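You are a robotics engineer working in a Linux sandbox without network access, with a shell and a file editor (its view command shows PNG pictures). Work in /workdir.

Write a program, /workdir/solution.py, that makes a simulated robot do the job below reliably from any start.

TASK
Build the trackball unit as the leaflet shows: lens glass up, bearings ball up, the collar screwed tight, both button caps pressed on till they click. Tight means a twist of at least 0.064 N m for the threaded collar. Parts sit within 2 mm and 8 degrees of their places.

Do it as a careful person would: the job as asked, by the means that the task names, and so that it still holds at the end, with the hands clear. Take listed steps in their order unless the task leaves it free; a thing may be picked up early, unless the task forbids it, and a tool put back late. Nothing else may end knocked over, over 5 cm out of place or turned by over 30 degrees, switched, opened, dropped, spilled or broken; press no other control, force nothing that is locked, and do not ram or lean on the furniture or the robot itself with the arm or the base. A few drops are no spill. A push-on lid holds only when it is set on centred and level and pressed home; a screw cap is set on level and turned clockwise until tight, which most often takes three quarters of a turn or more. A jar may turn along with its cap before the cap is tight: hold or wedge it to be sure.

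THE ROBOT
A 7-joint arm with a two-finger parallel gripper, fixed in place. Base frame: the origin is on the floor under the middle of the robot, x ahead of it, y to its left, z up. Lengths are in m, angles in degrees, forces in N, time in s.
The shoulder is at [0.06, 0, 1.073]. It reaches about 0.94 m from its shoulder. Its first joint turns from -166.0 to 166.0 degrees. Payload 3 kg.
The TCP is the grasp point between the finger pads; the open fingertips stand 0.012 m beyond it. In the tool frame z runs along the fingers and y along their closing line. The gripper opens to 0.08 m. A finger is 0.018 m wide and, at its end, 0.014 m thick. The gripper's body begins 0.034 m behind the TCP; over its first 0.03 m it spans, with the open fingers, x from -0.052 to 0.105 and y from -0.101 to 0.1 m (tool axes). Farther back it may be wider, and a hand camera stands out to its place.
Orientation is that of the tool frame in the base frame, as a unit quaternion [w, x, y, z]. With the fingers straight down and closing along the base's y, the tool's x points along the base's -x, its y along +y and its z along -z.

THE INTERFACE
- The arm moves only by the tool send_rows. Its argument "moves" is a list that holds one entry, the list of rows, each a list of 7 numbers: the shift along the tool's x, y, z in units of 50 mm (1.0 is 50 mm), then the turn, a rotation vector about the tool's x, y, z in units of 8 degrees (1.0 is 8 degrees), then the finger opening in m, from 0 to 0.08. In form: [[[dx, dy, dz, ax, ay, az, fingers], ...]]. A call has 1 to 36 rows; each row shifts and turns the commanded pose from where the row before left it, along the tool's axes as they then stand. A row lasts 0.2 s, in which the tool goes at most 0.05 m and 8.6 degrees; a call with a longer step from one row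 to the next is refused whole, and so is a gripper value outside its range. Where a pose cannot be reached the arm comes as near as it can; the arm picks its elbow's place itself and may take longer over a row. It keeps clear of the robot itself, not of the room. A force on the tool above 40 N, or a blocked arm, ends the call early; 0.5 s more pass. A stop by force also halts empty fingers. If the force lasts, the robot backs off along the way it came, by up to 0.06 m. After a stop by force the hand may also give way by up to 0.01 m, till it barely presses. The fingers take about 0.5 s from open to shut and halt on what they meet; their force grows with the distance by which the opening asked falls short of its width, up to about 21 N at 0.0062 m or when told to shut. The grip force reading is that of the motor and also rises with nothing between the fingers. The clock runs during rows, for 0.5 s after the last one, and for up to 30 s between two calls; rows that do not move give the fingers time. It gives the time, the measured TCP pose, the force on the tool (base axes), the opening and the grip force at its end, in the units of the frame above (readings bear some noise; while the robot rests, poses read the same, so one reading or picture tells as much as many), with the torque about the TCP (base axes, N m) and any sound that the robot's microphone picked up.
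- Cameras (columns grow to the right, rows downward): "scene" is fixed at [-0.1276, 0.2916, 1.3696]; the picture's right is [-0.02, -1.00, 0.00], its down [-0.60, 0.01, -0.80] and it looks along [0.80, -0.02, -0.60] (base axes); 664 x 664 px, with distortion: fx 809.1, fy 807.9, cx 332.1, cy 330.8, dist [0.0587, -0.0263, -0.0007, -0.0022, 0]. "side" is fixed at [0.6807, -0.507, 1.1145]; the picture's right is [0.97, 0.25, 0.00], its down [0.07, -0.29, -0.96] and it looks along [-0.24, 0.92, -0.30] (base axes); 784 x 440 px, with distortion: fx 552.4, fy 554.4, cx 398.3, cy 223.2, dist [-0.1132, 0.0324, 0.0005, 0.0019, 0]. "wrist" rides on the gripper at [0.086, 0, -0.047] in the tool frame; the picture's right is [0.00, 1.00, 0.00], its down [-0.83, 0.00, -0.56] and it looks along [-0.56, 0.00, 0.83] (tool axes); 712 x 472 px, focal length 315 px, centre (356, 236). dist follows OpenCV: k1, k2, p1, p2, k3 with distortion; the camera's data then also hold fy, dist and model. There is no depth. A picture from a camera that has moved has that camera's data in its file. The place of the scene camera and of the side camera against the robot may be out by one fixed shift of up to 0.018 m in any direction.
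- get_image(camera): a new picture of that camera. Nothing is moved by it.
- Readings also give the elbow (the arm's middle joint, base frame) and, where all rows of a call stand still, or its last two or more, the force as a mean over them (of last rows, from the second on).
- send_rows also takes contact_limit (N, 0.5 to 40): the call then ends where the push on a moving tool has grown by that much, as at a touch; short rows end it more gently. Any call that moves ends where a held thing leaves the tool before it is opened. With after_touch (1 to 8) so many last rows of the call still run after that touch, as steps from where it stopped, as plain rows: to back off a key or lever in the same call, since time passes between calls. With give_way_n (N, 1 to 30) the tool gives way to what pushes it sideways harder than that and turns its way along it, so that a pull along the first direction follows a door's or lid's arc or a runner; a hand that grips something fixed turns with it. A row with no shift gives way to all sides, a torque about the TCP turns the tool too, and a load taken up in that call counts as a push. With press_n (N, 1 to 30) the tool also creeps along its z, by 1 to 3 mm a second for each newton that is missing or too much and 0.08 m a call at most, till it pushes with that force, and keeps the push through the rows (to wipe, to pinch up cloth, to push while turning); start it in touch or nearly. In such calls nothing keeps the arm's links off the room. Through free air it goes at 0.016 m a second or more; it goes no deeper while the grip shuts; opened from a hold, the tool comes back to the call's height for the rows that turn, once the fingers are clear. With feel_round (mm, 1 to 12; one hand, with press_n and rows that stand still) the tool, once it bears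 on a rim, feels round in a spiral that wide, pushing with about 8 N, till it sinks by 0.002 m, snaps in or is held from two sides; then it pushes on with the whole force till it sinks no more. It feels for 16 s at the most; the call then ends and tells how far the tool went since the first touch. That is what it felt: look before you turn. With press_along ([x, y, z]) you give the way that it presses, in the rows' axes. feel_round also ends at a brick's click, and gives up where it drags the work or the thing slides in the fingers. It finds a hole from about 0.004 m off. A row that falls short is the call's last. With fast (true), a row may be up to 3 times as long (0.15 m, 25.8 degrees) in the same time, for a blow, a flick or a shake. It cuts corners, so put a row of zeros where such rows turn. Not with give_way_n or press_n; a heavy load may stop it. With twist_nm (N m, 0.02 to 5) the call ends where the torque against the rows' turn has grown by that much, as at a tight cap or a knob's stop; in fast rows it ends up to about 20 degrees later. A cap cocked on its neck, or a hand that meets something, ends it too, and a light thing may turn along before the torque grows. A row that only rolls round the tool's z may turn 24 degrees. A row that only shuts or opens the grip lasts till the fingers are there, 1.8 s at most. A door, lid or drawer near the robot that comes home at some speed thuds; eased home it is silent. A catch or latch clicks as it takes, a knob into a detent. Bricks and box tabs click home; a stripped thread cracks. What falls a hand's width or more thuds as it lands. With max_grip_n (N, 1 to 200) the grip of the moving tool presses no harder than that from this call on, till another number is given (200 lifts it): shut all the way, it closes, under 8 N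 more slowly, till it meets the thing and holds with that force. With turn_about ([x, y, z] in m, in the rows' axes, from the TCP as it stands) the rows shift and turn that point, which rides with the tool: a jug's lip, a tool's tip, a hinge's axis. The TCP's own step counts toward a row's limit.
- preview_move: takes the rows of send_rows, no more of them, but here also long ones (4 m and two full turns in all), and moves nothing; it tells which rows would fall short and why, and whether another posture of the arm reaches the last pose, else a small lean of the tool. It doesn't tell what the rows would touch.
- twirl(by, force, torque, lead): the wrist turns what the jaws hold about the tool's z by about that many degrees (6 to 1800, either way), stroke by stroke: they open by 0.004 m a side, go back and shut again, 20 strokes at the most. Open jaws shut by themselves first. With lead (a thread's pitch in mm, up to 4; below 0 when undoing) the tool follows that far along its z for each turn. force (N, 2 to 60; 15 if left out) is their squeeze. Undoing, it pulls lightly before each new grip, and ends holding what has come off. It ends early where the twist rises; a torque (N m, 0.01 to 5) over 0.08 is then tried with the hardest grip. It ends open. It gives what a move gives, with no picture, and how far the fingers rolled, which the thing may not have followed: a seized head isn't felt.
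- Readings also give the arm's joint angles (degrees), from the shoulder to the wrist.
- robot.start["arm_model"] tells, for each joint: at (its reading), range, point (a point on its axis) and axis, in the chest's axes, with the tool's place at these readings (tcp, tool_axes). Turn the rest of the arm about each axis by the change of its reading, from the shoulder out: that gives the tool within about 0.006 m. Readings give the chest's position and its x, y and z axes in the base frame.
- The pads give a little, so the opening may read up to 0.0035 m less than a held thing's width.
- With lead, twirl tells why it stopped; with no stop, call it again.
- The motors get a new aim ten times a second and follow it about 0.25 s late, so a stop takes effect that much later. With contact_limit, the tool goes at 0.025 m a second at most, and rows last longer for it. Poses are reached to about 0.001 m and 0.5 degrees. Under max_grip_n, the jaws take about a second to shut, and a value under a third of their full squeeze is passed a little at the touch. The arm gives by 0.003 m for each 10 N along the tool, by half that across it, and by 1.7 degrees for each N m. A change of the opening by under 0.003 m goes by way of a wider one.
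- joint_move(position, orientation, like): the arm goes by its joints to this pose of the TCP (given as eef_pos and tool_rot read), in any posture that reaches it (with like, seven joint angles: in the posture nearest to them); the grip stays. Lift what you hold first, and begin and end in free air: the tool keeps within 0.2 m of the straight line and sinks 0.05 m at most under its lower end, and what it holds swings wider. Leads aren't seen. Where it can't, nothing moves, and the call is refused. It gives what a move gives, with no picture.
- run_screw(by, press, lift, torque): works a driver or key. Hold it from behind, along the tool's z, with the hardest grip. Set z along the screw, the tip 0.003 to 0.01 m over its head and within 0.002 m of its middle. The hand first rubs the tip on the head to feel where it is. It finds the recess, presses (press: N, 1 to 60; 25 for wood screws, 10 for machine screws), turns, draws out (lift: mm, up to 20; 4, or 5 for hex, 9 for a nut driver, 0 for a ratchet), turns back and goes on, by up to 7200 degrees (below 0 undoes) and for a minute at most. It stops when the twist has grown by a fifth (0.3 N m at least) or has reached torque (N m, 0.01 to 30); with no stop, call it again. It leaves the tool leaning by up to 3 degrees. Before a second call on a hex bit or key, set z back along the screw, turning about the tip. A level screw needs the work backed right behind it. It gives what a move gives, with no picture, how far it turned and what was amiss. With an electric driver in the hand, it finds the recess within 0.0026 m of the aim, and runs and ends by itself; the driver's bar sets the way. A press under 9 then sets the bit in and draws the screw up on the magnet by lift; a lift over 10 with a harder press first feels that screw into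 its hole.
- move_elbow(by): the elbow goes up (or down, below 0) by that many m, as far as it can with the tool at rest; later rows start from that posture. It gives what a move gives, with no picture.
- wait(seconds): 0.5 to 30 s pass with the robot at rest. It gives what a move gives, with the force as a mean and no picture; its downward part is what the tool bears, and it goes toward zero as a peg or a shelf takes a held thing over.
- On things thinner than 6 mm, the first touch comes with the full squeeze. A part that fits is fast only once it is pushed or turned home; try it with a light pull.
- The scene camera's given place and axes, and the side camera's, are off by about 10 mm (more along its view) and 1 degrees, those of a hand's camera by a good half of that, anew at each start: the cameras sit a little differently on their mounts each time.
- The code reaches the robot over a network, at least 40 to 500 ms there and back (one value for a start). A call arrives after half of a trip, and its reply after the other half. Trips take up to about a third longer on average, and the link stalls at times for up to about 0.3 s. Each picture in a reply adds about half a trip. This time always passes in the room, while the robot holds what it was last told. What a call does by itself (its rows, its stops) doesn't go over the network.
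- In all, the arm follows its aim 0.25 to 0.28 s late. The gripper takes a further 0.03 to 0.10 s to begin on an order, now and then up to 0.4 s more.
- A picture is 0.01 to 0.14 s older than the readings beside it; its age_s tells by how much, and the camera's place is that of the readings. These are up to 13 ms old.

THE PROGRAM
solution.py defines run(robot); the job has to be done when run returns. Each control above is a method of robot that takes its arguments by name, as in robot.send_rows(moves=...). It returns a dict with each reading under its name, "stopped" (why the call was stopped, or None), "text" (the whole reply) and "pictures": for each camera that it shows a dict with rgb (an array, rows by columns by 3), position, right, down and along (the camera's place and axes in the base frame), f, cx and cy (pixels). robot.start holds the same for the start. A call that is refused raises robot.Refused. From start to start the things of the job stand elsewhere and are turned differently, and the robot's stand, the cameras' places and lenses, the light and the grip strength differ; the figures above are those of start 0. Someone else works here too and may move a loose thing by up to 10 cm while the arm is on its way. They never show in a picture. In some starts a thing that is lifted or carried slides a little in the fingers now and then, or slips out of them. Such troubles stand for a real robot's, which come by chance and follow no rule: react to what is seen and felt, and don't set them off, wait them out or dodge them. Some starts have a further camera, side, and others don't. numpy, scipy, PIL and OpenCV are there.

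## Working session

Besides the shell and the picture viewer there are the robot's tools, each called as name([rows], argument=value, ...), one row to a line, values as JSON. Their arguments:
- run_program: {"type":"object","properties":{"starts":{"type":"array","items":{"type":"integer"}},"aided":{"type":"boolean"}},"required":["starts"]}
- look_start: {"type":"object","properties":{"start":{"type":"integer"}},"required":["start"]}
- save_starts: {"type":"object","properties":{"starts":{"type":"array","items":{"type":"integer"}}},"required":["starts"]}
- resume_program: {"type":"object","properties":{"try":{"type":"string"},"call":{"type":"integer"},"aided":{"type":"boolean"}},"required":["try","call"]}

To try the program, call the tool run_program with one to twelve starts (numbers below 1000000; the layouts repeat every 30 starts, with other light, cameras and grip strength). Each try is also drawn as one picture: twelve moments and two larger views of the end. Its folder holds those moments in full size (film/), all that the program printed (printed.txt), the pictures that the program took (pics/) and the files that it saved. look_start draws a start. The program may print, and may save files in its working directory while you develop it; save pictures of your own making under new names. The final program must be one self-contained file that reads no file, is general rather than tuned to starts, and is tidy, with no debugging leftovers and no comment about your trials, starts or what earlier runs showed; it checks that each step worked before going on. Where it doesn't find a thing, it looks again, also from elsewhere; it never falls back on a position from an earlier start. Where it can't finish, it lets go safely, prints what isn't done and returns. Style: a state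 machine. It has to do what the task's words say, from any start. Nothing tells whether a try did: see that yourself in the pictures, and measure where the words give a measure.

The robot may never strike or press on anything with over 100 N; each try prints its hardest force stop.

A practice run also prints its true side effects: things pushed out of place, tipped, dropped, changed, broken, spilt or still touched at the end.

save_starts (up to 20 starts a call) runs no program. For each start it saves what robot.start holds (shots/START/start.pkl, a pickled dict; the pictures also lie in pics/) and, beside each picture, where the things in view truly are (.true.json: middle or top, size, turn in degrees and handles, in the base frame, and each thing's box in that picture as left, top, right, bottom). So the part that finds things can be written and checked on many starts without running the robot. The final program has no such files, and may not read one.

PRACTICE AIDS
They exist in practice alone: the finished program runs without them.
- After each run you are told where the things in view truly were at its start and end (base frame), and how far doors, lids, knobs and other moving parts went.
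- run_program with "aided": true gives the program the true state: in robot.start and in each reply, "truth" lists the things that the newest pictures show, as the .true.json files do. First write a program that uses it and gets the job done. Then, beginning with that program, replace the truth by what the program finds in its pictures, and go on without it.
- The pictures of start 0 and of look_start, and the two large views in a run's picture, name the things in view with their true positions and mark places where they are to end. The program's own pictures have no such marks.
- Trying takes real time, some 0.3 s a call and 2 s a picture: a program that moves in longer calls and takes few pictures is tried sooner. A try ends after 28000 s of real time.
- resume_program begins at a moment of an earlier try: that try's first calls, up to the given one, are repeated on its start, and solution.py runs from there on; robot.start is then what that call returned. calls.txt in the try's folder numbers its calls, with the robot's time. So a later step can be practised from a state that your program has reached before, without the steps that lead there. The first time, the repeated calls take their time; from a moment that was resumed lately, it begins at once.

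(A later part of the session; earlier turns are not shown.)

```bash
cd /workdir; cat src/20_view.py src/25_fit.py
```

```text
# ---------------------------------------------------------------- the hand camera

CAMERA_PLACE = np.array([85.8, 0.0, -47.2])
CAMERA_AXES = rot_y(-34.234) @ rot_z(90)
MOUNT_SPREAD = np.array([6, 6, 8, 0.7, 0.7, 0.7])


@dataclass
class Optics:
    """What all pictures of the hand camera share."""
    mount: np.ndarray = field(default_factory=lambda: np.zeros(6))  # error of its seat: shift, turn
    table_colour: np.ndarray = field(default_factory=lambda: np.full(3, 128.0))


class View:
    """A picture of the hand camera."""

    def __init__(self, picture, optics, opening):
        self.rgb = np.ascontiguousarray(picture["rgb"])
        self.focal = picture["f"]
        self.centre = np.array([picture["cx"], picture["cy"]])
        self.given_place = 1000 * np.asarray(picture["position"], float)
        self.given_axes = Rotation.from_matrix(
            np.array([picture["right"], picture["down"], picture["along"]]).T).as_matrix()
        self.tool_axes = self.given_axes @ CAMERA_AXES.T
        self.tcp = self.given_place - self.tool_axes @ CAMERA_PLACE
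        self.optics = optics
        self.opening = opening
        self.masks = {}

    @cached_property
    def tone(self):
        """The picture with the table's colour scaled to 1."""
        return (self.rgb / self.optics.table_colour).astype(np.float32)

    @cached_property
    def linear(self):
        return self.tone ** 2.2

    @cached_property
    def colours(self):
        """Brightness, and how much redder and bluer than the table each pixel is."""
        red, green, blue = cv2.split(cv2.GaussianBlur(self.tone, (0, 0), 0.7) + 0.02)
        return green, np.log(red / green), np.log(blue / green)

    def mask_of(self, kind):
        if kind not in self.masks:
            self.masks[kind] = kind.colour(*self.colours)
        return self.masks[kind]

    def camera(self, mount=None):
        mount = self.optics.mount if mount is None else mount
        turn = cv2.Rodrigues(np.radians(mount[3:]))[0]
        return self.given_place + self.given_axes @ mount[:3], self.given_axes @ turn

    def project(self, points, mount=None):
        place, axes = self.camera(mount)
        local = (points - place) @ axes
        return local[..., :2] / np.maximum(local[..., 2:], 1.0) * self.focal + self.centre

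    def rays(self, pixels, mount=None):
        place, axes = self.camera(mount)
        local = (np.asarray(pixels, float) - self.centre) / self.focal
        rays = np.concatenate([local, np.ones_like(local[..., :1])], -1) @ axes.T
        return place, rays / np.linalg.norm(rays, axis=-1, keepdims=True)

    def on_level(self, pixels, z):
        place, rays = self.rays(pixels)
        return place + rays * ((z - place[2]) / np.minimum(rays[..., 2:], -0.02))

    def cover(self, bodies, grow=0):
        """Mask of the pixels that these convex bodies cover."""
        mask = np.zeros(self.rgb.shape[:2], np.uint8)
        place, axes = self.camera()
        for points in bodies:
            points = points[(points - place) @ axes[:, 2] > 5]
            if len(points) > 2:
                hull = cv2.convexHull(np.clip(self.project(points), -4000, 4000).astype(np.float32))
                cv2.fillConvexPoly(mask, np.round(hull * 8).astype(np.int32), 1, shift=3)
        if grow:
            mask = cv2.dilate(mask, np.ones((2 * grow + 1, 2 * grow + 1), np.uint8))
        return mask > 0

    def open_pixels(self, bodies=()):
        """Mask of the pixels that neither the fingers nor these bodies hide."""
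        fingers = [part @ self.tool_axes.T + self.tcp for part in finger_bodies(self.opening)]
        mask = ~self.cover([*fingers, *bodies], grow=2)
        mask[:2] = mask[-2:] = mask[:, :2] = mask[:, -2:] = False
        return mask


def sample(image, pixels, smooth=cv2.INTER_LINEAR):
    """The image at these pixel positions; zero outside it."""
    grid = pixels.reshape(len(pixels), -1, 2).astype(np.float32)
    values = cv2.remap(image.astype(np.float32, copy=False), grid[..., 0], grid[..., 1], smooth)
    return values.reshape(pixels.shape[:-1] + image.shape[2:])


def matched_features(views):
    """Pixel pairs that show the same spot: (first view, second view, pixels, pixels)."""
    sift = cv2.SIFT_create(1500, contrastThreshold=0.02, enable_precise_upscale=True)
    found = []
    for view in views:
        grey = cv2.cvtColor(view.rgb, cv2.COLOR_RGB2GRAY)
        points, codes = sift.detectAndCompute(grey, None)
        found.append((np.array([point.pt for point in points]), codes))
    pairs = []
    for i, j in itertools.combinations(range(len(views)), 2):
        if min(len(found[i][0]), len(found[j][0])) < 2:
            continue
        best = [(a.queryIdx, a.trainIdx) for a, b in cv2.BFMatcher().knnMatch(found[i][1], found[j][1], k=2)
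                if a.distance < 0.75 * b.distance]
        if best:
            first, second = np.array(best).T
            pairs.append((views[i], views[j], found[i][0][first], found[j][0][second]))
    return pairs


def triangulate(pairs, mount):
    """The points where the paired rays meet, their miss in pixels, and which of them can be real."""
    points, misses, real = [], [], []
    for first, second, pixels_a, pixels_b in pairs:
        (from_a, a), (from_b, b) = first.rays(pixels_a, mount), second.rays(pixels_b, mount)
        normal = np.cross(a, b)
        square = np.maximum((normal ** 2).sum(1), 1e-9)
        along_a = (np.cross(from_b - from_a, b) * normal).sum(1) / square
        along_b = (np.cross(from_b - from_a, a) * normal).sum(1) / square
        points.append((from_a + a * along_a[:, None] + from_b + b * along_b[:, None]) / 2)
        gap = normal @ (from_b - from_a) / np.sqrt(square)
        misses.append(gap * first.focal / np.hypot(along_a, along_b))
        real.append((square > 0.01) & (np.minimum(along_a, along_b) > 140) & (np.maximum(along_a, along_b) < 900))
    return np.vstack(points), np.concatenate(misses), np.concatenate(real)


def calibrate_on_features(views, mount):
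    """Sets mount so that the views agree; returns the spots of the scene that they agree on."""
    pairs = matched_features(views)
    if not pairs:
        return np.zeros((0, 3))
    for tolerance in (25, 8, 3, 1.5):
        _, miss, real = triangulate(pairs, mount)
        used = real & (abs(miss) < tolerance)

        def residuals(trial):
            return np.r_[triangulate(pairs, trial)[1][used], 0.4 * trial / MOUNT_SPREAD]

        mount[:] = least_squares(residuals, mount, loss="cauchy", f_scale=tolerance / 4).x
    points, miss, real = triangulate(pairs, mount)
    return points[real & (abs(miss) < 1)]


# ---------------------------------------------------------------- fitting outlines to edges

def silhouette(view, body, spacing):
    """Points along the outline of a convex body, with their outward normals in the picture."""
    pixels = view.project(body)
    first = cv2.convexHull(pixels.astype(np.float32), returnPoints=False).ravel()
    second = np.roll(first, -1)
    sides = pixels[second] - pixels[first]
    lengths = np.maximum(np.linalg.norm(sides, axis=1), 1e-9)
    ends = np.cumsum(lengths)
    count = int(np.clip(ends[-1] / spacing, 12, 160))
    marks = (np.arange(count) + 0.5) * ends[-1] / count
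    side = np.searchsorted(ends, marks)
    back = ((ends[side] - marks) / lengths[side])[:, None]
    normals = np.c_[sides[:, 1], -sides[:, 0]] / lengths[:, None]
    normals *= np.sign((normals * (pixels[first] - pixels[first].mean(0))).sum(1))[:, None]
    return body[first[side]] * back + body[second[side]] * (1 - back), normals[side]


def nearest_edges(view, pixels, normals, contrast, reach):
    """How far along each normal the edge lies, and how clear it is (0 to 1)."""
    steps = np.arange(-reach - 1, reach + 1.01, 0.25)
    line = pixels[:, None] + steps[:, None] * normals[:, None]
    beside = 0.7 * normals[:, None, ::-1] * [1, -1]
    profile = sum(sample(view.linear, line + k * beside, cv2.INTER_CUBIC) for k in (-1, 0, 1)) / 3
    slope = -4 * ndimage.gaussian_filter1d((profile * contrast[:, None]).sum(2), 2.5, axis=1, order=1)
    clarity = slope / (ndimage.gaussian_filter1d(profile.mean(2), 4, axis=1) + 0.03)
    peaks = (slope >= np.roll(slope, 1, 1)) & (slope >= np.roll(slope, -1, 1))
    peaks[:, :3] = peaks[:, -3:] = False
    merit = peaks * np.sqrt(np.maximum(clarity, 0) * np.maximum(slope, 0)) * np.exp(-0.8 * (steps / reach) ** 2)
    rows, best = np.arange(len(pixels)), np.clip(merit.argmax(1), 1, len(steps) - 2)
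    before, peak, after = (slope[rows, best + k] for k in (-1, 0, 1))
    offsets = steps[best] + np.clip((before - after) / np.minimum(before - 2 * peak + after, -1e-9) / 8, -0.25, 0.25)
    return offsets, (merit[rows, best] > 0) * np.clip(clarity[rows, best] / 0.08 - 0.25, 0, 1)


def edge_evidence(view, thing, visible, reach):
    """Visible outline points of a thing: (points, normals, offsets of the edges, their clarity)."""
    found = [(*silhouette(view, thing.at(body), 2.5), contrast) for body, contrast in thing.kind.outline]
    points, normals = (np.vstack([entry[k] for entry in found]) for k in (0, 1))
    contrast = np.vstack([np.tile(entry[2], (len(entry[0]), 1)) for entry in found])
    pixels = view.project(points)
    shown = sample(visible, pixels) > 0.99
    if not shown.any():
        return np.zeros((0, 3)), np.zeros((0, 2)), np.zeros(0), np.zeros(0)
    return points[shown], normals[shown], *nearest_edges(view, pixels[shown], normals[shown], contrast[shown], reach)


def freedoms(shifts=(), turns=()):
    """Ways in which a thing may differ from its guess, each as long as it is likely to go."""
    return np.array([[*shift, 0, 0, 0] for shift in shifts] + [[0, 0, 0, *turn] for turn in turns], float)


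ON_LEVEL = freedoms([(20, 0, 0), (0, 20, 0)], [(0, 0, 20)])
UPRIGHT = freedoms(20 * np.eye(3), [(0, 0, 20)])
ANYHOW = freedoms(20 * np.eye(3), 20 * np.eye(3))


def displaced(thing, motion):
    return thing.moved(motion[:3], cv2.Rodrigues(np.radians(motion[3:]))[0])


def edge_equations(view, thing, visible, reach, ways, with_mount=False):
    """Linear equations that pull the outline onto its edges, with robust weights."""
    points, normals, offsets, clarity = edge_evidence(view, thing, visible, reach)
    pixels = view.project(points)
    columns = [view.project(points + 1e-3 * (way[:3] + np.cross(np.radians(way[3:]), points - thing.middle)))
               for way in ways]
    if with_mount:
        columns += [view.project(points, view.optics.mount + 1e-3 * way) for way in np.diag(MOUNT_SPREAD)]
    slopes = np.array([((column - pixels) * normals).sum(1) * 1e3 for column in columns]).T
    return slopes, offsets, clarity


def robust_step(slopes, offsets, clarity, gone, scale):
    """Least-squares step that discounts stray edges; gone is how far the unknowns are from their guess."""
    step = np.zeros(len(gone))
    for width in (3 * scale, scale, scale, scale):
        weights = clarity / (1 + ((offsets - slopes @ step) / width) ** 2)
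        step = np.linalg.solve((slopes.T * weights) @ slopes + np.eye(len(gone)), (slopes.T * weights) @ offsets - gone)
    return step


def fit(views, guess, ways=ON_LEVEL, reaches=(5, 3, 2, 2), hidden_by=()):
    """Moves a thing until its outline lies on the edges; its score is the share that then does."""
    masks = [view.open_pixels(hidden_by) for view in views]
    thing, gone = guess, np.zeros(len(ways))
    for reach in reaches:
        equations = [edge_equations(view, thing, mask, reach, ways) for view, mask in zip(views, masks)]
        gone = gone + robust_step(*map(np.concatenate, zip(*equations)), gone, max(0.3, reach / 6))
        thing = displaced(guess, gone @ ways)
    evidence = [edge_evidence(view, thing, mask, 2)[2:] for view, mask in zip(views, masks)]
    offsets, clarity = map(np.concatenate, zip(*evidence))
    return replace(thing, score=(clarity * np.exp(-(offsets / 0.9) ** 2)).sum() / max(len(offsets), 12))


def best_fit(views, guesses, **options):
    return max((fit(views, guess, **options) for guess in guesses), key=lambda thing: thing.score)


def calibrate_on_edges(views, things, hidden_by):
    """Refines the camera's seat together with these upright things; returns the things."""
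    mount, things, size = views[0].optics.mount, list(things), len(UPRIGHT)
    for reach in (5, 4, 3, 2, 2, 2):
        equations = []
        for view, (k, thing) in itertools.product(views, enumerate(things)):
            mask = view.open_pixels(hidden_by(view, thing))
            slopes, offsets, clarity = edge_equations(view, thing, mask, reach, UPRIGHT, with_mount=True)
            wide = np.zeros((len(slopes), size * len(things) + 6))
            wide[:, size * k:size * (k + 1)], wide[:, -6:] = slopes[:, :size], slopes[:, size:]
            equations.append((wide, offsets, clarity))
        gone = np.r_[np.zeros(size * len(things)), mount / MOUNT_SPREAD]
        step = robust_step(*map(np.concatenate, zip(*equations)), gone, max(0.3, reach / 6))
        things = [displaced(thing, way @ UPRIGHT) for thing, way in zip(things, step[:-6].reshape(-1, size))]
        mount += step[-6:] * MOUNT_SPREAD
    return things
```

```bash
cd /workdir; cat src/30_find.py src/40_world.py
```

```text
# ---------------------------------------------------------------- finding things

def work_heading(picture):
    """The direction in which a fixed camera sees the coloured parts, or None."""
    hue, purity, value = cv2.split(cv2.cvtColor(cv2.GaussianBlur(picture["rgb"], (3, 3), 0), cv2.COLOR_RGB2HSV))
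    blue = (hue > 100) & (hue < 125) & (purity > 130) & (value > 45)
    red = ((hue < 4) | (hue > 172)) & (purity > 150) & (value > 70)
    orange = (hue > 6) & (hue < 16) & (purity > 160) & (value > 100)
    place, headings = 1000 * np.asarray(picture["position"]), []
    for rows, columns in map(np.nonzero, (blue, red, orange)):
        rays = np.c_[columns - picture["cx"], rows - picture["cy"], np.full(len(rows), picture["f"])]
        rays = rays @ np.array([picture["right"], picture["down"], picture["along"]])
        spots = place + rays * (NOMINAL_TABLE - place[2]) / np.minimum(rays[:, 2:], -1) - SHOULDER
        spots = spots[abs(flat(spots) - 720) < 380]
        if len(spots) > 20:
            headings.append(np.median(bearing_of(spots.T)))
    return np.mean(headings) if headings else None


def commonest_colour(views):
    """The colour of the table: the bright grey that fills most of these pictures."""
    pixels = np.vstack([view.rgb[view.open_pixels()][::7] for view in views]).astype(float)
    counts = ndimage.gaussian_filter1d(np.bincount(pixels[:, 1].astype(int), minlength=256) * np.arange(256.0), 5)
    return np.median(pixels[abs(pixels[:, 1] - counts.argmax()) < 10], axis=0)


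def find_leaflet(views, spots, table):
    """The leaflet's stand, from printed spots on its leaning face."""
    spots = spots[(spots[:, 2] > table + 25) & (spots[:, 2] < table + 270) & (flat(spots - SHOULDER) < 1300)]
    if len(spots) < 8:
        return None
    lean, best = LEAFLET_LEAN, np.zeros((0, 3))
    for turn in azimuth(np.median(spots, axis=0)) - 90 + np.arange(-60, 60.0):
        local = spots @ rot_z(turn) - lean * (spots[:, 2:] - table) * [0, 1, 0]
        alike = abs(local[:, None, 1] - local[None, :, 1]) < 3
        if alike.sum(1).max() > len(best):
            yaw, best = turn, local[alike[alike.sum(1).argmax()]]
    if len(best) < 8:
        return None
    leaflet = Thing(LEAFLET, rot_z(yaw) @ [np.median(best[:, 0]), best[:, 1].mean(), table], rot_z(yaw))
    heights = np.arange(10, 150, 5.0)
    inside, outside = (np.vstack([np.c_[np.full_like(heights, side * x), lean * heights, heights] for side in (1, -1)])
                       for x in (208, 212))
    masks = [view.open_pixels() for view in views]

    def side_contrast(guess):
        total = 0
        for view, mask in zip(views, masks):
            a, b = view.project(guess.at(inside)), view.project(guess.at(outside))
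            step = sample(view.colours[0], a) - sample(view.colours[0], b)
            total += (np.clip(step, -0.15, 0.15) * (sample(mask, a) * sample(mask, b) > 0.99)).sum()
        return total

    for shifts in (np.arange(-200, 200, 3), np.arange(-8, 9)):
        leaflet = max((leaflet.moved(shift * leaflet.R[:, 0]) for shift in shifts), key=side_contrast)
        leaflet = fit(views, leaflet, reaches=(5, 3))
    return leaflet


class TopView:
    """The pictures merged into one seen from straight above."""
    CELL = 3.0

    def __init__(self, views, middle, z, hidden_by):
        ticks = np.arange(-540, 540, self.CELL)
        x, y = np.meshgrid(middle[0] + ticks, middle[1] + ticks)
        self.points = np.dstack([x, y, np.full_like(x, z)])
        layers = []
        for view in views:
            pixels = view.project(self.points)
            seen = sample(view.open_pixels(hidden_by), pixels) > 0.99
            layers.append(np.where(seen[..., None], sample(np.dstack(view.colours), pixels), np.inf))
        count = np.isfinite(layers).sum(0)
        median = np.take_along_axis(np.sort(layers, axis=0), count[None] // 2 % len(views), 0)[0]
        self.level, self.red, self.blue = np.where(count > 0, median, 0).transpose(2, 0, 1)

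    def table_mask(self):
        return (abs(self.level - 1) < 0.3) & (abs(self.red) < 0.07) & (abs(self.blue) < 0.07)

    def rectangles(self, kind, floor):
        """Likely places of the foot, which is darker than the table, or the tray, which is paler."""
        grey = (abs(self.red) < 0.08) & (abs(self.blue) < 0.1)
        shade = np.log(np.clip(self.level, 0.6, 1.35))
        inside = np.where(grey & (self.level > 0.3), shade - 3 * self.blue if kind is TRAY else -shade, 0)
        outside = np.where(grey & (self.level > 0), inside, 0.25)
        ticks = np.arange(-44, 45) * self.CELL
        grid, found = np.dstack([*np.meshgrid(ticks, ticks), np.zeros((len(ticks),) * 2)]), []
        for yaw in range(0, 180, 3):
            local = (grid @ rot_z(yaw))[..., :2]
            beyond, sides = abs(local) - kind.half, []
            for axis, side in itertools.product((0, 1), (1, -1)):
                here = (beyond.argmax(2) == axis) & (side * local[..., axis] > 0)
                inner, outer = (here & (abs(beyond.max(2) - offset) < 6) for offset in (-9, 9))
                sides.append(cv2.filter2D(inside.astype(np.float32), -1, inner / inner.sum())
                             - cv2.filter2D(outside.astype(np.float32), -1, outer / outer.sum()))
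            response = (np.mean(sides, axis=0) + 0.5 * np.min(sides, axis=0)) * (flat(self.points - SHOULDER) < 950)
            cell = np.unravel_index(response.argmax(), response.shape)
            found.append((response[cell], resting(kind, self.points[cell], floor, rot_z(yaw))))
        return [thing for _, thing in sorted(found, key=lambda entry: -entry[0])[:4]]


def patches(mask):
    """The outer contours of the patches in a mask."""
    mask = cv2.morphologyEx(mask.astype(np.uint8), cv2.MORPH_CLOSE, np.ones((3, 3), np.uint8))
    contours, links = cv2.findContours(mask, cv2.RETR_CCOMP, cv2.CHAIN_APPROX_NONE)
    return [contour[:, 0] for k, contour in enumerate(contours) if links[0, k, 3] < 0 and len(contour) >= 10]


def lying(heading):
    """The axes of a round part that lies on its side with its top toward this heading."""
    return rot_z(heading) @ rot_y(90)


def hole_pattern_yaw(view, thing):
    """The yaw of the board or the carrier, from its two pin holes."""
    top = 1.6 if thing.kind is BOARD else thing.kind.height
    holes = np.vstack([circle(3.0 if thing.kind is BOARD else 1.0, top, at, 10) for at in PINS])
    yaws = np.arange(0, 360, 2.0)
    pixels = view.project(np.array([thing.p + holes @ rot_z(yaw).T for yaw in yaws]))
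    if thing.kind is BOARD:
        return yaws[sample(view.colours[1], pixels).reshape(len(yaws), 2, -1).mean(2).min(1).argmax()]
    pockets = np.vstack([circle(2.5, top, at, 7) for at in POCKETS])
    more = view.project(np.array([thing.p + pockets @ rot_z(yaw).T for yaw in yaws]))
    return yaws[(sample(view.colours[0], pixels).mean(1) + sample(view.colours[0], more).mean(1)).argmin()]


def round_postures(kind, place, floor):
    return [resting(kind, place, floor, axes) for axes in [np.eye(3), *map(lying, range(0, 360, 45))]]


def postures(view, kind, contour, floor):
    """Guesses of how a thing of this kind may rest where this patch shows."""
    centre = cv2.minAreaRect(contour)[0]
    upright = resting(kind, view.on_level(centre, floor + kind.height / 2), floor, np.eye(3))
    if kind in CAPS:
        level = floor + (11 if kind is WHITE_CAP else 7)
        spots = view.on_level(contour, level)
        long_way = np.linalg.svd(spots - spots.mean(0), full_matrices=False)[2][0]
        return [resting(kind, view.on_level(centre, level), floor, rot_z(bearing_of(long_way) + 90))]
    if kind in KEYED:
        upright = fit([view], upright, reaches=(4,))
        return [resting(kind, upright.p, floor, rot_z(hole_pattern_yaw(view, upright)))]
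    if kind in SMALL:
        return round_postures(kind, view.on_level(centre, floor + 6), floor)
    return [upright]


def patch_match(view, thing, visible):
    """How well a thing's outline is filled by its colour and set off by another; None if it is hidden."""
    body = [thing.at(thing.kind.outline[0][0])]
    inside = view.cover(body)
    if not inside.any() or visible[inside].mean() < 0.6 or not sample(visible, view.project(thing.middle[None]))[0]:
        return None
    mask = view.mask_of(thing.kind)
    rim = view.cover(body, grow=5) & ~view.cover(body, grow=2) & visible
    return min(1, mask[inside & visible].mean() / 0.6) * (1 - mask[rim].sum() / max(rim.sum(), 1))


def sightings(view, kind, floor_under, hidden_by):
    """The things of this kind that one picture seems to show."""
    visible = view.open_pixels(hidden_by)
    for contour in patches(view.mask_of(kind) & visible):
        floor = floor_under(kind, view, contour.mean(0))
        place = view.on_level(contour.mean(0), floor + kind.height / 2)
        expected = view.project(resting(kind, place, floor, np.eye(3)).at(kind.points)).astype(np.float32)
        share = cv2.contourArea(cv2.convexHull(contour)) / max(cv2.contourArea(cv2.convexHull(expected)), 1)
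        if 0.3 < share < 2.2 and flat(place - SHOULDER) < 1000:
            thing = best_fit([view], postures(view, kind, contour, floor), reaches=(3, 2), hidden_by=hidden_by)
            thing.score *= patch_match(view, thing, visible) or 0
            if thing.score > 0.2:
                yield thing


def shows_top(view, thing, end):
    """Whether this end (1 its top, -1 its bottom) of a lens or bearing shows the glass or the steel ball."""
    spots = thing.at(circle(1.2, (thing.kind.height + end * (thing.kind.height - 2)) / 2, count=8))
    level, _, blue = (np.median(sample(channel, view.project(spots))) for channel in view.colours)
    return level > 0.42 if thing.kind is LENS else blue > -0.22


def right_way_up(views, thing, hidden_by):
    """A lens or bearing, turned end for end if the pictures show its top at the other end."""
    votes = 0.0
    for view in views:
        toward = view.camera()[0] - thing.middle
        facing = toward @ thing.R[:, 2] / np.linalg.norm(toward)
        if abs(facing) > 0.35 and patch_match(view, thing, view.open_pixels(hidden_by)):
            as_thought = shows_top(view, thing, np.sign(facing)) == (facing > 0)
            votes += (1 if as_thought else -1) * facing ** 2 / (toward @ toward)
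    if votes >= 0:
        return thing
    middle = thing.at(UP * 6.5)
    flipped = thing.R @ rot_y(180)
    return replace(thing, p=middle - flipped[:, 2] * 6.5, R=flipped)


def find_parts(views, kind, floor_under, hidden_by):
    """The things of this kind that the pictures agree on, the surest first."""
    seen = sorted((thing for view in views for thing in sightings(view, kind, floor_under, hidden_by)),
                  key=lambda thing: -thing.score)
    masks, found = [view.open_pixels(hidden_by) for view in views], []
    while seen:
        first = seen[0]
        guesses = [thing for thing in seen if flat(thing.middle - first.middle) < kind.half.min() + 6]
        seen = [thing for thing in seen if thing not in guesses]
        showing = [(view, mask) for view, mask in zip(views, masks) if patch_match(view, first, mask) is not None]
        if kind in SMALL:
            guesses = round_postures(kind, np.median([thing.middle for thing in guesses], axis=0),
                                     round(first.at(kind.points)[:, 2].min(), 1))
        if showing:
            thing = best_fit([view for view, _ in showing], guesses, reaches=(3, 2, 2), hidden_by=hidden_by)
            scores = sorted(fit([view], thing, reaches=(), hidden_by=hidden_by).score
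                            * (patch_match(view, thing, mask) or 0) for view, mask in showing)
            thing.score = np.mean(scores[-max(2, len(scores) // 2):]) * (1 if len(scores) > 1 else 0.75)
            found.append(right_way_up(views, thing, hidden_by) if kind in SMALL else thing)
    return sorted((thing for thing in found if thing.score > 0.33), key=lambda thing: -thing.score)


# ---------------------------------------------------------------- what is where, and what fits between

def shell(x, y, z, spacing):
    """Points on the faces of a box."""
    ticks = [np.linspace(*span, int(np.ceil(np.ptp(span) / spacing)) + 1) for span in (x, y, z)]
    points = box(*ticks)
    return points[((points == points.min(0)) | (points == points.max(0))).any(1)]


FINGER = np.vstack([shell((-9, 9), (0, 14), (-9, 12), 3.1),
                    *[shell((-10, 10), (2, 14 + 0.48 * (-z - 9)), (z, z), 5) for z in (-15, -21, -27, -33)]])
HAND_BODY = np.vstack([shell((-22, 22), (-102, 102), (-60, -34), 10), shell((-32, 32), (-102, 102), (-105, -62), 16),
                       shell((-52, -30), (-25, 25), (-90, -48), 10), shell((30, 85), (-12, 12), (-100, -66), 14),
                       shell((-21, 21), (-13, 13), (-26, 0), 9) @ CAMERA_AXES.T + CAMERA_PLACE,
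                       shell((-48, 75), (-75, 75), (-170, -108), 25), shell((-55, 55), (-55, 55), (-290, -170), 30)])
BODY_MARGIN = 3.0


def prism_distance(local, half, corner):
    beyond = abs(local) - half
    side = beyond[:, :2] + corner
    outward = flat(np.maximum(side, 0)) + np.minimum(side.max(1), 0) - corner
    return np.hypot(np.maximum(outward, 0), np.maximum(beyond[:, 2], 0)) + np.minimum(np.maximum(outward, beyond[:, 2]), 0)


def distance_to(thing, points):
    """Distances from a thing's surface, negative inside it."""
    local = thing.local(points)
    if thing.kind is LEAFLET:
        x, y, z = local.T
        front, back = (LEAFLET_LEAN * z - y - 2) * 0.866, y - 196 + 0.17 * z
        beyond = np.c_[abs(x) - 210, np.maximum.reduce([front, back, z - 266])]
        return flat(np.maximum(beyond, 0)) + np.minimum(beyond.max(1), 0)
    if thing.kind is TRAY:
        outward = prism_distance(local * [1, 1, 0], np.array([*TRAY.half, 1000]), 7)
        rim = np.c_[abs(outward + 2) - 2, local[:, 2] - TRAY.height]
        return np.minimum(flat(np.maximum(rim, 0)) + np.minimum(rim.max(1), 0),
                          np.maximum(outward, local[:, 2] - TRAY_FLOOR))
    return np.min([prism_distance(local - middle, half, corner) for middle, half, corner in thing.kind.prisms], axis=0)


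@dataclass
class World:
    table: float = NOMINAL_TABLE
    leaflet: Thing = None
    tray: Thing = None
    stand: Thing = None
    foot: Thing = None
    top_view: TopView = None
    loose: list = field(default_factory=list)
    fitted: list = field(default_factory=list)   # the parts that are on the foot, in its frame

    @property
    def mounted(self):
        return [part.carried(self.foot.p, self.foot.R) for part in self.fitted]

    @property
    def things(self):
        fixed = [self.leaflet, self.tray, self.stand, self.foot]
        return [thing for thing in fixed if thing] + self.loose + self.mounted

    def without(self, thing):
        return replace(self, loose=[other for other in self.loose if other is not thing])

    def parts(self, kind):
        return [thing for thing in self.loose if thing.kind is kind]

    def floor_under(self, kind, view, pixel):
        """The level on which a part stands that shows at this pixel."""
        def over(thing, level, inset):
            place = view.on_level(pixel, self.table + level + kind.height / 2)
            return thing and (abs(thing.local(place)[:2]) < thing.kind.half - inset).all()

        if kind is BOARD and over(self.stand or self.tray, BOARD_STAND, 3):
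            return self.table + BOARD_STAND
        if over(self.foot, PLATE_TOP, 3):
            return self.table + PLATE_TOP
        return self.table + (TRAY_FLOOR if over(self.tray, TRAY_FLOOR, 5) else 0)

    def update(self, views, kinds=PARTS):
        """Enters the loose parts that these pictures show; returns them."""
        hidden = [body for thing in [self.leaflet, *self.mounted] if thing for body in thing.bodies]
        hidden += self.foot.bodies[1:]
        news = []
        for kind in kinds:
            room = kind.count - sum(part.kind is kind for part in self.fitted)
            found = find_parts(views, kind, self.floor_under, hidden)[:room] if room else []
            older = [old for old in self.parts(kind) if all(flat(old.middle - new.middle) > 12 for new in found)]
            self.loose = [thing for thing in self.loose if thing.kind is not kind] + (found + older)[:room]
            hidden = hidden + [body for thing in found for body in thing.bodies]
            news += found
        return news

    def distance(self, points, limit=40.0):
        """Least distance of each point from the table or any thing, up to limit."""
        least = np.minimum(points[:, 2] - self.table, limit)
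        for thing in self.things:
            size = np.linalg.norm([*thing.kind.half, thing.kind.height / 2]) + limit
            near = ((points - thing.middle) ** 2).sum(1) < size ** 2
            if near.any():
                least[near] = np.minimum(least[near], distance_to(thing, points[near]))
        return least

    def clearance(self, pose, opening, load=None):
        """Free space round the hand and its load (a thing in its frame); negative if it cannot be there.

        The space under the fingers counts tenfold, as heights are known much better than places.
        """
        if pose.spare_reach() < 5:
            return pose.spare_reach() - 50
        finger = FINGER + [0, opening / 2, 0]
        close = [finger, finger * [1, -1, 1]] + ([load.at(load.kind.points[::2])] if load else [])
        close = np.vstack(close) @ pose.R.T + pose.p
        room = self.distance(close).min()
        if 0 < room < 10:
            room = min(10 * room, self.distance(close + 9 * room * UP).min())
        return min(room, self.distance(HAND_BODY @ pose.R.T + pose.p).min() - BODY_MARGIN)

    def route(self, start, goal, opening, load=None):
        """Way points from start to goal that pass over everything, or None."""
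        def raised(pose, height):
            finger = FINGER + [0, opening / 2, 0]
            points = np.vstack([finger, HAND_BODY] + ([load.at(load.kind.points)] if load else []))
            return pose.shifted(UP * max(0, self.table + height - (points @ pose.R[2] + pose.p[2]).min()))

        def free(way):
            poses = [pose for a, b in zip(way, way[1:]) for pose in a.steps_to(b, 15, 8)]
            least = min(8, *(self.clearance(end, opening, load) - 1 for end in (way[0], way[-1])))
            return least > -1 and all(self.clearance(pose, opening, load) >= least for pose in poses)

        for back, height in sorted(itertools.product((0, 50, 110, 180), (58, 85, 115, 160, 220)), key=sum):
            ends = [raised(pose, height) for pose in (start, goal)]
            inner = [pose.shifted(-polar(min(back, max(0, flat(pose.p - SHOULDER) - 480)), azimuth(pose.p)))
                     for pose in ends]
            way = [ends[0], *inner, ends[1]]
            if free(way):
                return [*way, goal]
        return None

    def viewpoints(self, target, distance, pitches=(20, 0, 35, 50, -10)):
        """Poses, one for each yaw that allows it, from which the hand camera has a free view of target."""
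        poses = []
        for turn in range(-105, 196, 15):
            for pitch, off_axis in itertools.product(pitches, (0, -15, -27)):
                pose = Pose(np.zeros(3), azimuth(target) + turn, pitch)
                ray = pose.R @ CAMERA_AXES @ [0, np.sin(np.radians(off_axis)), np.cos(np.radians(off_axis))]
                pose = pose.shifted(target - distance * ray - pose.R @ CAMERA_PLACE)
                sight = target - ray * np.arange(45, distance, 8)[:, None]
                if (ray[2] < -0.6 and pose.p[2] > self.table + 70 and self.distance(sight).min() > 6
                        and self.clearance(pose, 80) > 10):
                    poses.append(pose)
                    break
        return poses

    def free_spots(self, near):
        """Places on the bare table, well within reach, with the roomiest and nearest first."""
        top = self.top_view
        bare = ndimage.distance_transform_edt(ndimage.binary_closing(top.table_mask(), iterations=3)) * top.CELL
        spots, bare = top.points[::6, ::6].reshape(-1, 3) * [1, 1, 0] + UP * self.table, bare[::6, ::6].ravel()
        usable = (bare > 36) & (abs(flat(spots - SHOULDER) - 600) < 130)
        spots, bare = spots[usable], bare[usable]
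        room = replace(self, table=-np.inf).distance(spots + UP * 8, limit=80)
        merit = np.minimum(room, bare + 15) - 0.05 * flat(spots - near)
        return [spots[k] for k in np.argsort(-merit) if room[k] > 40]
```

```bash
cd /workdir; cat src/50_plan.py src/dev_survey.py tmp/dev.py tmp/t4.py tmp/t7.py
```

```text
# ---------------------------------------------------------------- the leaflet's steps, and grasps for them

@dataclass(eq=False)
class Step:
    """One part and its place; heights are over the underside of the foot."""
    kind: Kind
    at: np.ndarray            # its place on the foot
    home: float               # height of its underside when it is in place
    entry: float              # height at which it meets what guides it
    release: float            # height at which it is let go
    tips: float               # height of the fingertips over its underside while it is held
    tool_yaws: tuple = tuple(range(0, 360, 15))   # in the foot's frame; the first is preferred if only two
    offset: float = 0.0       # the fingers keep this much farther from the foot's middle than the part

    def goal(self, foot, z=None):
        return Thing(self.kind, foot.at(self.at + UP * (self.home if z is None else z)), foot.R)


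CARRIER_TOP = BOSS_TOP + BOARD.height + CARRIER.height
MIDDLE = np.zeros(3)
STEPS = (
    Step(BOARD, MIDDLE, BOSS_TOP, PIN_TOP, BOSS_TOP + 3.2, -2.5),
    Step(CARRIER, MIDDLE, CARRIER_TOP - 14, PIN_TOP, CARRIER_TOP - 14, 4),
    Step(LENS, MIDDLE, 32.6, CARRIER_TOP, 33.8, 7),
    *[Step(BEARING, at, 33.3, CARRIER_TOP, 34.3, 6.5, (bearing_of(at) + 180, bearing_of(at)), 3) for at in POCKETS],
    Step(BALL, MIDDLE, 44.2, 46, 44.5, 9),
    Step(COLLAR, MIDDLE, PLATE_TOP, CARRIER_TOP, 21, 22),
    *[Step(kind, at, 16.8, 23, 16.8, 5, (bearing_of(at) + 180, bearing_of(at))) for kind, at in zip(CAPS, SWITCHES)],
)


@dataclass
class Transfer:
    """Where the hand takes a thing, and where it lets it go."""
    thing: Thing
    grasp: Pose
    opening: float
    release: Pose


def width_across(thing, yaw):
    return np.ptp(thing.at(thing.kind.points) @ polar(1, yaw + 90))


def pinch(place, tips, yaw, pitch=0.0):
    """The pose with the fingers round place and their lowest corner at the height tips."""
    pose = Pose(np.zeros(3), yaw, pitch)
    corners = np.array([[-9, 0, 12], [9, 0, 12]]) @ pose.R.T
    lead = pose.R @ [np.clip(-pitch / 5, -9, 9), 0, 12]
    return pose.shifted([*(place - lead)[:2], tips - corners[:, 2].min()]).unwound()


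def grasp_room(world, thing, pose):
    """Free space round a grasp, and the opening to come in with."""
    for gap in (12, 6):
        opening = width_across(thing, pose.yaw) + gap
        room = world.without(thing).clearance(pose, opening)
        if room > 2:
            break
    return min(room, gap), opening


def mount_poses(world, step):
    """The tool poses at which a step can be done, each with its merit."""
    goal, poses = step.goal(world.foot, step.release), []
    others = replace(world, foot=None, fitted=[], loose=world.loose)
    outward = world.foot.R @ step.at / max(np.linalg.norm(step.at), 1)
    for rank, yaw in enumerate(step.tool_yaws):
        pose = pinch(goal.p + step.offset * outward, goal.p[2] + step.tips, world.foot.yaw + yaw)
        room = min(others.clearance(pose, width_across(goal, pose.yaw) + 8), pose.spare_reach() - 5)
        if room > 3:
            liked = -20 * rank if len(step.tool_yaws) == 2 else -abs(pose.yaw - azimuth(pose.p)) / 30
            poses.append((min(room, 15) + liked, pose))
    return poses


def plan_mounting(world, step, thing):
    """The best way to take a thing straight to its place, or None."""
    if thing.tilt > 10:
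        return None
    goal, places = step.goal(world.foot), mount_poses(world.without(thing), step)
    rooms, plans = {}, []
    for merit, place in places:
        if thing.kind in KEYED:
            yaws = [place.yaw + thing.yaw - goal.yaw + half for half in ((0, 180) if thing.kind in CAPS else (0,))]
        else:
            yaws = range(0, 360, 10)
        for yaw in yaws:
            aside = rot_z(yaw - place.yaw) @ (place.p - goal.p)
            grasp = pinch(thing.p + aside, thing.p[2] + step.tips, yaw)
            key = tuple(np.round([*grasp.p, grasp.yaw], 1))
            if key not in rooms:
                rooms[key] = grasp_room(world, thing, grasp)
            room, opening = rooms[key]
            if room > 1:
                plans.append((merit + 3 * room - abs(grasp.yaw - place.yaw) / 40, Transfer(thing, grasp, opening, place)))
    return max(plans, key=lambda plan: plan[0])[1] if plans else None


def moving_grasps(world, thing):
    """Grasps good enough to carry a thing to another spot, with the pitch to let it go at; best first."""
    floor = thing.at(thing.kind.points)[:, 2].min()
    if thing.kind in SMALL and thing.tilt > 45:
        ahead = bearing_of(thing.R[:, 2])
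        end = thing.at(UP * (8.5 if thing.tilt < 135 else 6.5))
        options = [(-30, end, 1, ahead, 45, -22), (-20, end, 1, ahead + 180, -22, 45)] if thing.tilt < 135 else []
        options += [(abs(pitch) / 5, thing.middle, 1, ahead + half, pitch, pitch)
                    for half in (0, 180) for pitch in (0, -10, 10, -20, 20, 30, 40, 50)]
    else:
        yaws = thing.yaw + np.arange(90, 450, 180) if thing.kind in CAPS else range(0, 360, 15)
        yaws = [*yaws, thing.yaw, thing.yaw + 180] if thing.kind in CAPS else yaws
        heights = {BOARD: (-3,), BALL: (7,), COLLAR: (18,)}.get(thing.kind, (3, 5))
        options = [(abs(pitch) / 5 + tips / 2, thing.middle, tips, yaw, pitch, pitch) for yaw in yaws
                   for tips in heights for pitch in (0, -10, 10, -20, 20, 30, 40)]
    grasps = []
    for cost, place, tips, yaw, pitch, end_pitch in options:
        grasp = pinch(place, floor + tips, yaw, pitch)
        room, opening = grasp_room(world, thing, grasp)
        if room > 0.5:
            grasps.append((cost - 2 * min(room, 6) - min(grasp.spare_reach(), 25) / 5, grasp, opening, end_pitch))
    return [grasp[1:] for grasp in sorted(grasps, key=lambda grasp: grasp[0])]


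def plan_move(world, step, thing):
    """A way to put a thing, stood up if it lies, on a spot from which it can go on; or None."""
    others = world.without(thing)
    for (grasp, opening, pitch), spot in itertools.product(moving_grasps(world, thing)[:5], others.free_spots(thing.p)[:60:6]):
        load = thing.within(grasp.p, grasp.R)
        for turn in sorted(range(-180, 180, 30), key=abs):
            release = Pose(np.zeros(3), grasp.yaw + turn + azimuth(spot) - azimuth(thing.p), pitch)
            turned = load.carried(release.p, release.R)
            lowest = min(turned.at(turned.kind.points)[:, 2].min(), (FINGER @ release.R[2]).min() - 1)
            release = release.shifted([*(spot - turned.middle)[:2], spot[2] - lowest]).unwound()
            put = load.carried(release.p, release.R)
            put = resting(put.kind, put.middle, spot[2], rot_z(put.yaw) if put.tilt < 40 else put.R)
            after = replace(others, loose=others.loose + [put])
            if others.clearance(release, opening) > 0.5 and (
                    plan_mounting(after, step, put) if put.tilt < 40 else
                    any(first.pitch != last for first, _, last in moving_grasps(after, put))):
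                return Transfer(thing, grasp, opening, release)
    return None


def foot_suits(world):
    """Whether the hand can do every step with the foot where it is; loose parts will be gone by then."""
    bare = replace(world, loose=[])
    options = (len(mount_poses(bare, step)) for step in STEPS[::-1])
    return all(count >= (10 if len(step.tool_yaws) > 2 else 1) for count, step in zip(options, STEPS[::-1]))


def plan_foot_shift(world):
    """The smallest slide of the foot after which it suits, or None."""
    foot, inward = world.foot, azimuth(world.foot.p) + 180
    others, rim = replace(world, foot=None, fitted=[], table=-np.inf), slab(64, 38, 16, (0, 8))
    rim = np.vstack([rim + share * (np.roll(rim, 1, 0) - rim) for share in np.arange(0, 1, 0.05)])
    options = itertools.product((15, 30, 45, 60, 80), (0, -20, 20, -45, 45, -70, 70), (0, -13, 13, -26, 26))
    for length, side, turn in sorted(options, key=lambda option: option[0] + abs(option[2]) / 2 + abs(option[1]) / 20):
        shift = polar(length, inward + side)
        way = [foot.moved(shift * share, rot_z(turn * share)) for share in np.linspace(0.1, 1, 10)]
        if min(others.distance(stage.at(rim)).min() for stage in way) < 4 or not foot_suits(replace(world, foot=way[-1])):
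            continue
        for pitch, yaw in itertools.product((0, -10, 10, 20), sorted(range(-90, 195, 15), key=abs)):
            grasp = pinch(foot.p, foot.p[2] + PLATE_TOP + 1.5, azimuth(foot.p) + yaw, pitch)
            release = grasp.turned(turn, foot.p).shifted(shift)
            if world.clearance(grasp, 54) > 1 and replace(world, foot=way[-1]).clearance(release, 54) > 1:
                return Transfer(foot, grasp, 54, release)
    return None


import pickle
def heading(picture):
    hue, sat, val = cv2.cvtColor(cv2.GaussianBlur(picture["rgb"], (3, 3), 0), cv2.COLOR_RGB2HSV).transpose(2, 0, 1)
    out=[]
    p=picture
    for m in ((hue>100)&(hue<125)&(sat>130)&(val>45),((hue<4)|(hue>172))&(sat>150)&(val>70),(hue>=7)&(hue<16)&(sat>160)&(val>100)):
        y,x=np.nonzero(m); r=np.c_[(x-p['cx'])/p['f'],(y-p['cy'])/p['f'],np.ones(len(x))]@np.array([p['right'],p['down'],p['along']])
        q=p['position']+r*((0.75-p['position'][2])/r[:,2])[:,None]; q=q[:,:2]-[.06,0]; rr=np.hypot(*q.T); k=(rr>.35)&(rr<1.1)
        if k.sum()>20: out.append(np.median(np.degrees(np.arctan2(q[k,1],q[k,0]))))
    return np.mean(out)
def run(robot):
    a=Arm(robot); log=[]
    def pic(tag):
        d=robot.get_image(camera='wrist'); log.append(dict(tag=tag,pic=d['pictures']['wrist'],p=a.p,R=a.axes,truth=d.get('truth'),aim=a.aim.p,yaw=a.aim.yaw,pitch=a.aim.pitch,opening=a.opening))
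    h=heading(robot.start['pictures']['scene'])
    for da in (-25,0,25):
        a.move(Pose(around_robot(510,h+da,1000),h+da,-6),rest=2); pic('far')
    a.move(Pose(around_robot(560,h+20,910),h+110,30),rest=2); pic('side')
    for da in (20,0,-20):
        a.move(Pose(around_robot(610,h+da,905),h+da+180,48),rest=2); pic('near')
    a.move(Pose(around_robot(560,h-20,910),h-110,30),rest=2); pic('side')
    pickle.dump(log,open('log.pkl','wb'))
import glob,pickle,sys,time
for _f in sorted(glob.glob('/workdir/src/[0-9]*.py')): exec(compile(open(_f).read(),_f,'exec'))
np.set_printoptions(precision=2,suppress=True,linewidth=200)
def load(run,mount=None):
    L=pickle.load(open(f'/workdir/runs/{run}/log.pkl','rb')); m=Optics() if mount is None else mount
    V=[View(l['pic'],m,l.get('opening',80)) for l in L]
    T={}
    for l in L:
        for t in l['truth'] or []: T[(t['name'],tuple(t['centre']))]=t
    return L,V,m,list(T.values())
SURVEYS=[f.split('/')[3] for f in sorted(glob.glob('/workdir/runs/01[45]_*/log.pkl'))]
def draw(view,things,crop=None,size=480,fingers=False):
    im=view.rgb[:,:,::-1].copy()
    if crop is None: A=np.array([[1.,0,0],[0,1,0]]); out=im
    else:
        c=view.project(things[0].middle); k=size/2/crop; A=np.array([[k,0,size/2-k*c[0]],[0,k,size/2-k*c[1]]]); out=cv2.warpAffine(im,A,(size,size),flags=cv2.INTER_CUBIC)
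    B=[t.at(b) for t in things for b,_ in t.kind.outline]
    if fingers: B+=[b@view.tool_axes.T+view.tcp for b in finger_bodies(view.opening)]
    for b in B:
        for u in view.project(silhouette(view,b,2.5)[0]):
            u=A@[*u,1]
            if abs(u).max()<3000: cv2.circle(out,tuple((u*16).astype(int)),14,(255,0,255),-1,cv2.LINE_AA,4)
    return out
def sheet(ims,n,name='a'):
    ims=list(ims)
    while len(ims)%n: ims.append(ims[0]*0)
    cv2.imwrite(f'/workdir/tmp/{name}.png',np.vstack([np.hstack(ims[i:i+n]) for i in range(0,len(ims),n)]))
exec(open('/workdir/tmp/dev.py').read())
M=pickle.load(open('/workdir/tmp/mounts.pkl','rb'))
NM={'board':'board','carrier':'carrier','lens':'barrel','bearing':'unit','ball':'red ball','collar':'collar','orange cap':'cap','white cap':'cap','foot':'foot','tray':'tray'}
def err(t,T):
    c=[(flat(t.middle-np.array(x['centre'])*1000),x) for x in T if NM[t.kind.name] in x['name']]
    return min(c,key=lambda e:e[0])
for r in SURVEYS[int(sys.argv[1]):int(sys.argv[2])]:
    L,V,o,T=load(r); o.mount[:],P=M[r]; t0=time.time()
    o.table_colour=commonest_colour(V[3:]); w=World()
    lf=w.leaflet=find_leaflet(V,P,740); tl=[t for t in T if t['name']=='leaflet'][0]
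    if r=='014_start31': lf=w.leaflet=Thing(LEAFLET,np.r_[np.array(tl['centre'][:2])*1000,740]-rot_z(tl['yaw'])@[0,96.5,0],rot_z(tl['yaw']))
    print(r,'leaf',(lf.at(np.array([0,96.5,0]))-np.array(tl['centre'])*1000)[:2].round(1),round(lf.yaw-tl['yaw'],1),round(lf.score,2),end=' ')
    tv=w.top_view=TopView(V,around_robot(680,azimuth(lf.p),0),752,lf.bodies)
    w.foot=best_fit(V,[g.moved(0,rot_z(a)) for g in tv.rectangles(FOOT,740) for a in (0,180)],hidden_by=lf.bodies,reaches=(6,4,3,2))
    w.tray=best_fit(V,tv.rectangles(TRAY,740),hidden_by=lf.bodies+w.foot.bodies,reaches=(6,4,3,2))
    w.update(V)
    for t in [w.foot,w.tray]+w.loose:
        e,x=err(t,T); print(f"{t.kind.name[:3]}:{e:.1f}/{t.score*100:.0f}"+(f"/y{wrap(t.yaw-x['yaw'],-90,180) if t.kind in CAPS+(TRAY,) else wrap(t.yaw-x['yaw']):.0f}" if t.kind in KEYED+(FOOT,TRAY) else '')+(f"/TILT{t.tilt:.0f},{bearing_of(t.R[:,2]):.0f}vs{x['tilt']}" if t.tilt>5 or x['tilt']>5 else ''),end=' ')
    print(round(time.time()-t0,1),len(w.free_spots(w.foot.p)))
exec(open('/workdir/tmp/dev.py').read())
import json
def truth_world(s):
    T={}
    for f in sorted(glob.glob(f'/workdir/shots/{s}/pics/*.true.json')):
        for t in json.load(open(f))['things']: T[(t['name'],tuple(t['centre']))]=t
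    for f in glob.glob('/workdir/runs/*_start*/log.pkl'):
        if int(f.split('start')[1].split('/')[0])%30==s and f.split('/')[3][:3] in('014','015'):
            for l in pickle.load(open(f,'rb')):
                for t in l['truth'] or []: T[(t['name'],tuple(t['centre']))]=t
    return list(T.values())
M=pickle.load(open('/workdir/tmp/mounts.pkl','rb'))
for r in SURVEYS[int(sys.argv[1]):int(sys.argv[2])]:
    L,V,o,T=load(r); o.mount[:],P=M[r]
    try: w=pickle.load(open(f'/workdir/tmp/w_{r}.pkl','rb'))
    except Exception: pass
    o.table_colour=commonest_colour(V[3:]); w=World()
    lf=w.leaflet=find_leaflet(V,P,740); tl=[t for t in T if t['name']=='leaflet'][0]
    if r=='014_start31': lf=w.leaflet=Thing(LEAFLET,np.r_[np.array(tl['centre'][:2])*1000,740]-rot_z(tl['yaw'])@[0,96.5,0],rot_z(tl['yaw']))
    tv=w.top_view=TopView(V,around_robot(680,azimuth(lf.p),0),752,lf.bodies)
    w.foot=best_fit(V,[g.moved(0,rot_z(a)) for g in tv.rectangles(FOOT,740) for a in (0,180)],hidden_by=lf.bodies,reaches=(6,4,3,2))
    w.tray=best_fit(V,tv.rectangles(TRAY,740),hidden_by=lf.bodies+w.foot.bodies,reaches=(6,4,3,2))
    w.update(V); t0=time.time()
    print(r,'suits',foot_suits(w),end=' ')
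    if not foot_suits(w):
        p=plan_foot_shift(w); print(p and (p.release.p-p.grasp.p,p.release.yaw-p.grasp.yaw,p.grasp.pitch),round(time.time()-t0,1))
        if p: w.foot=w.foot.within(p.grasp.p,p.grasp.R).carried(p.release.p,p.release.R)
    for st in STEPS:
        t0=time.time(); th=w.parts(st.kind)[0]; p=plan_mounting(w,st,th); m=''
        if not p: p=plan_move(w,st,th); m='MOVE'
        print(st.kind.name[:4]+m,p and f"{p.grasp.yaw-azimuth(p.grasp.p):.0f}/{p.grasp.pitch:.0f}>{p.release.yaw-azimuth(p.release.p):.0f}/{p.release.pitch:.0f} o{p.opening:.0f} r{len(w.without(th).route(p.grasp,p.release,10) or [])}",f'({time.time()-t0:.1f})',end='; ')
        w=w.without(th); w.fitted=w.fitted+[st.goal(w.foot).within(w.foot.p,w.foot.R)]
    print()
```

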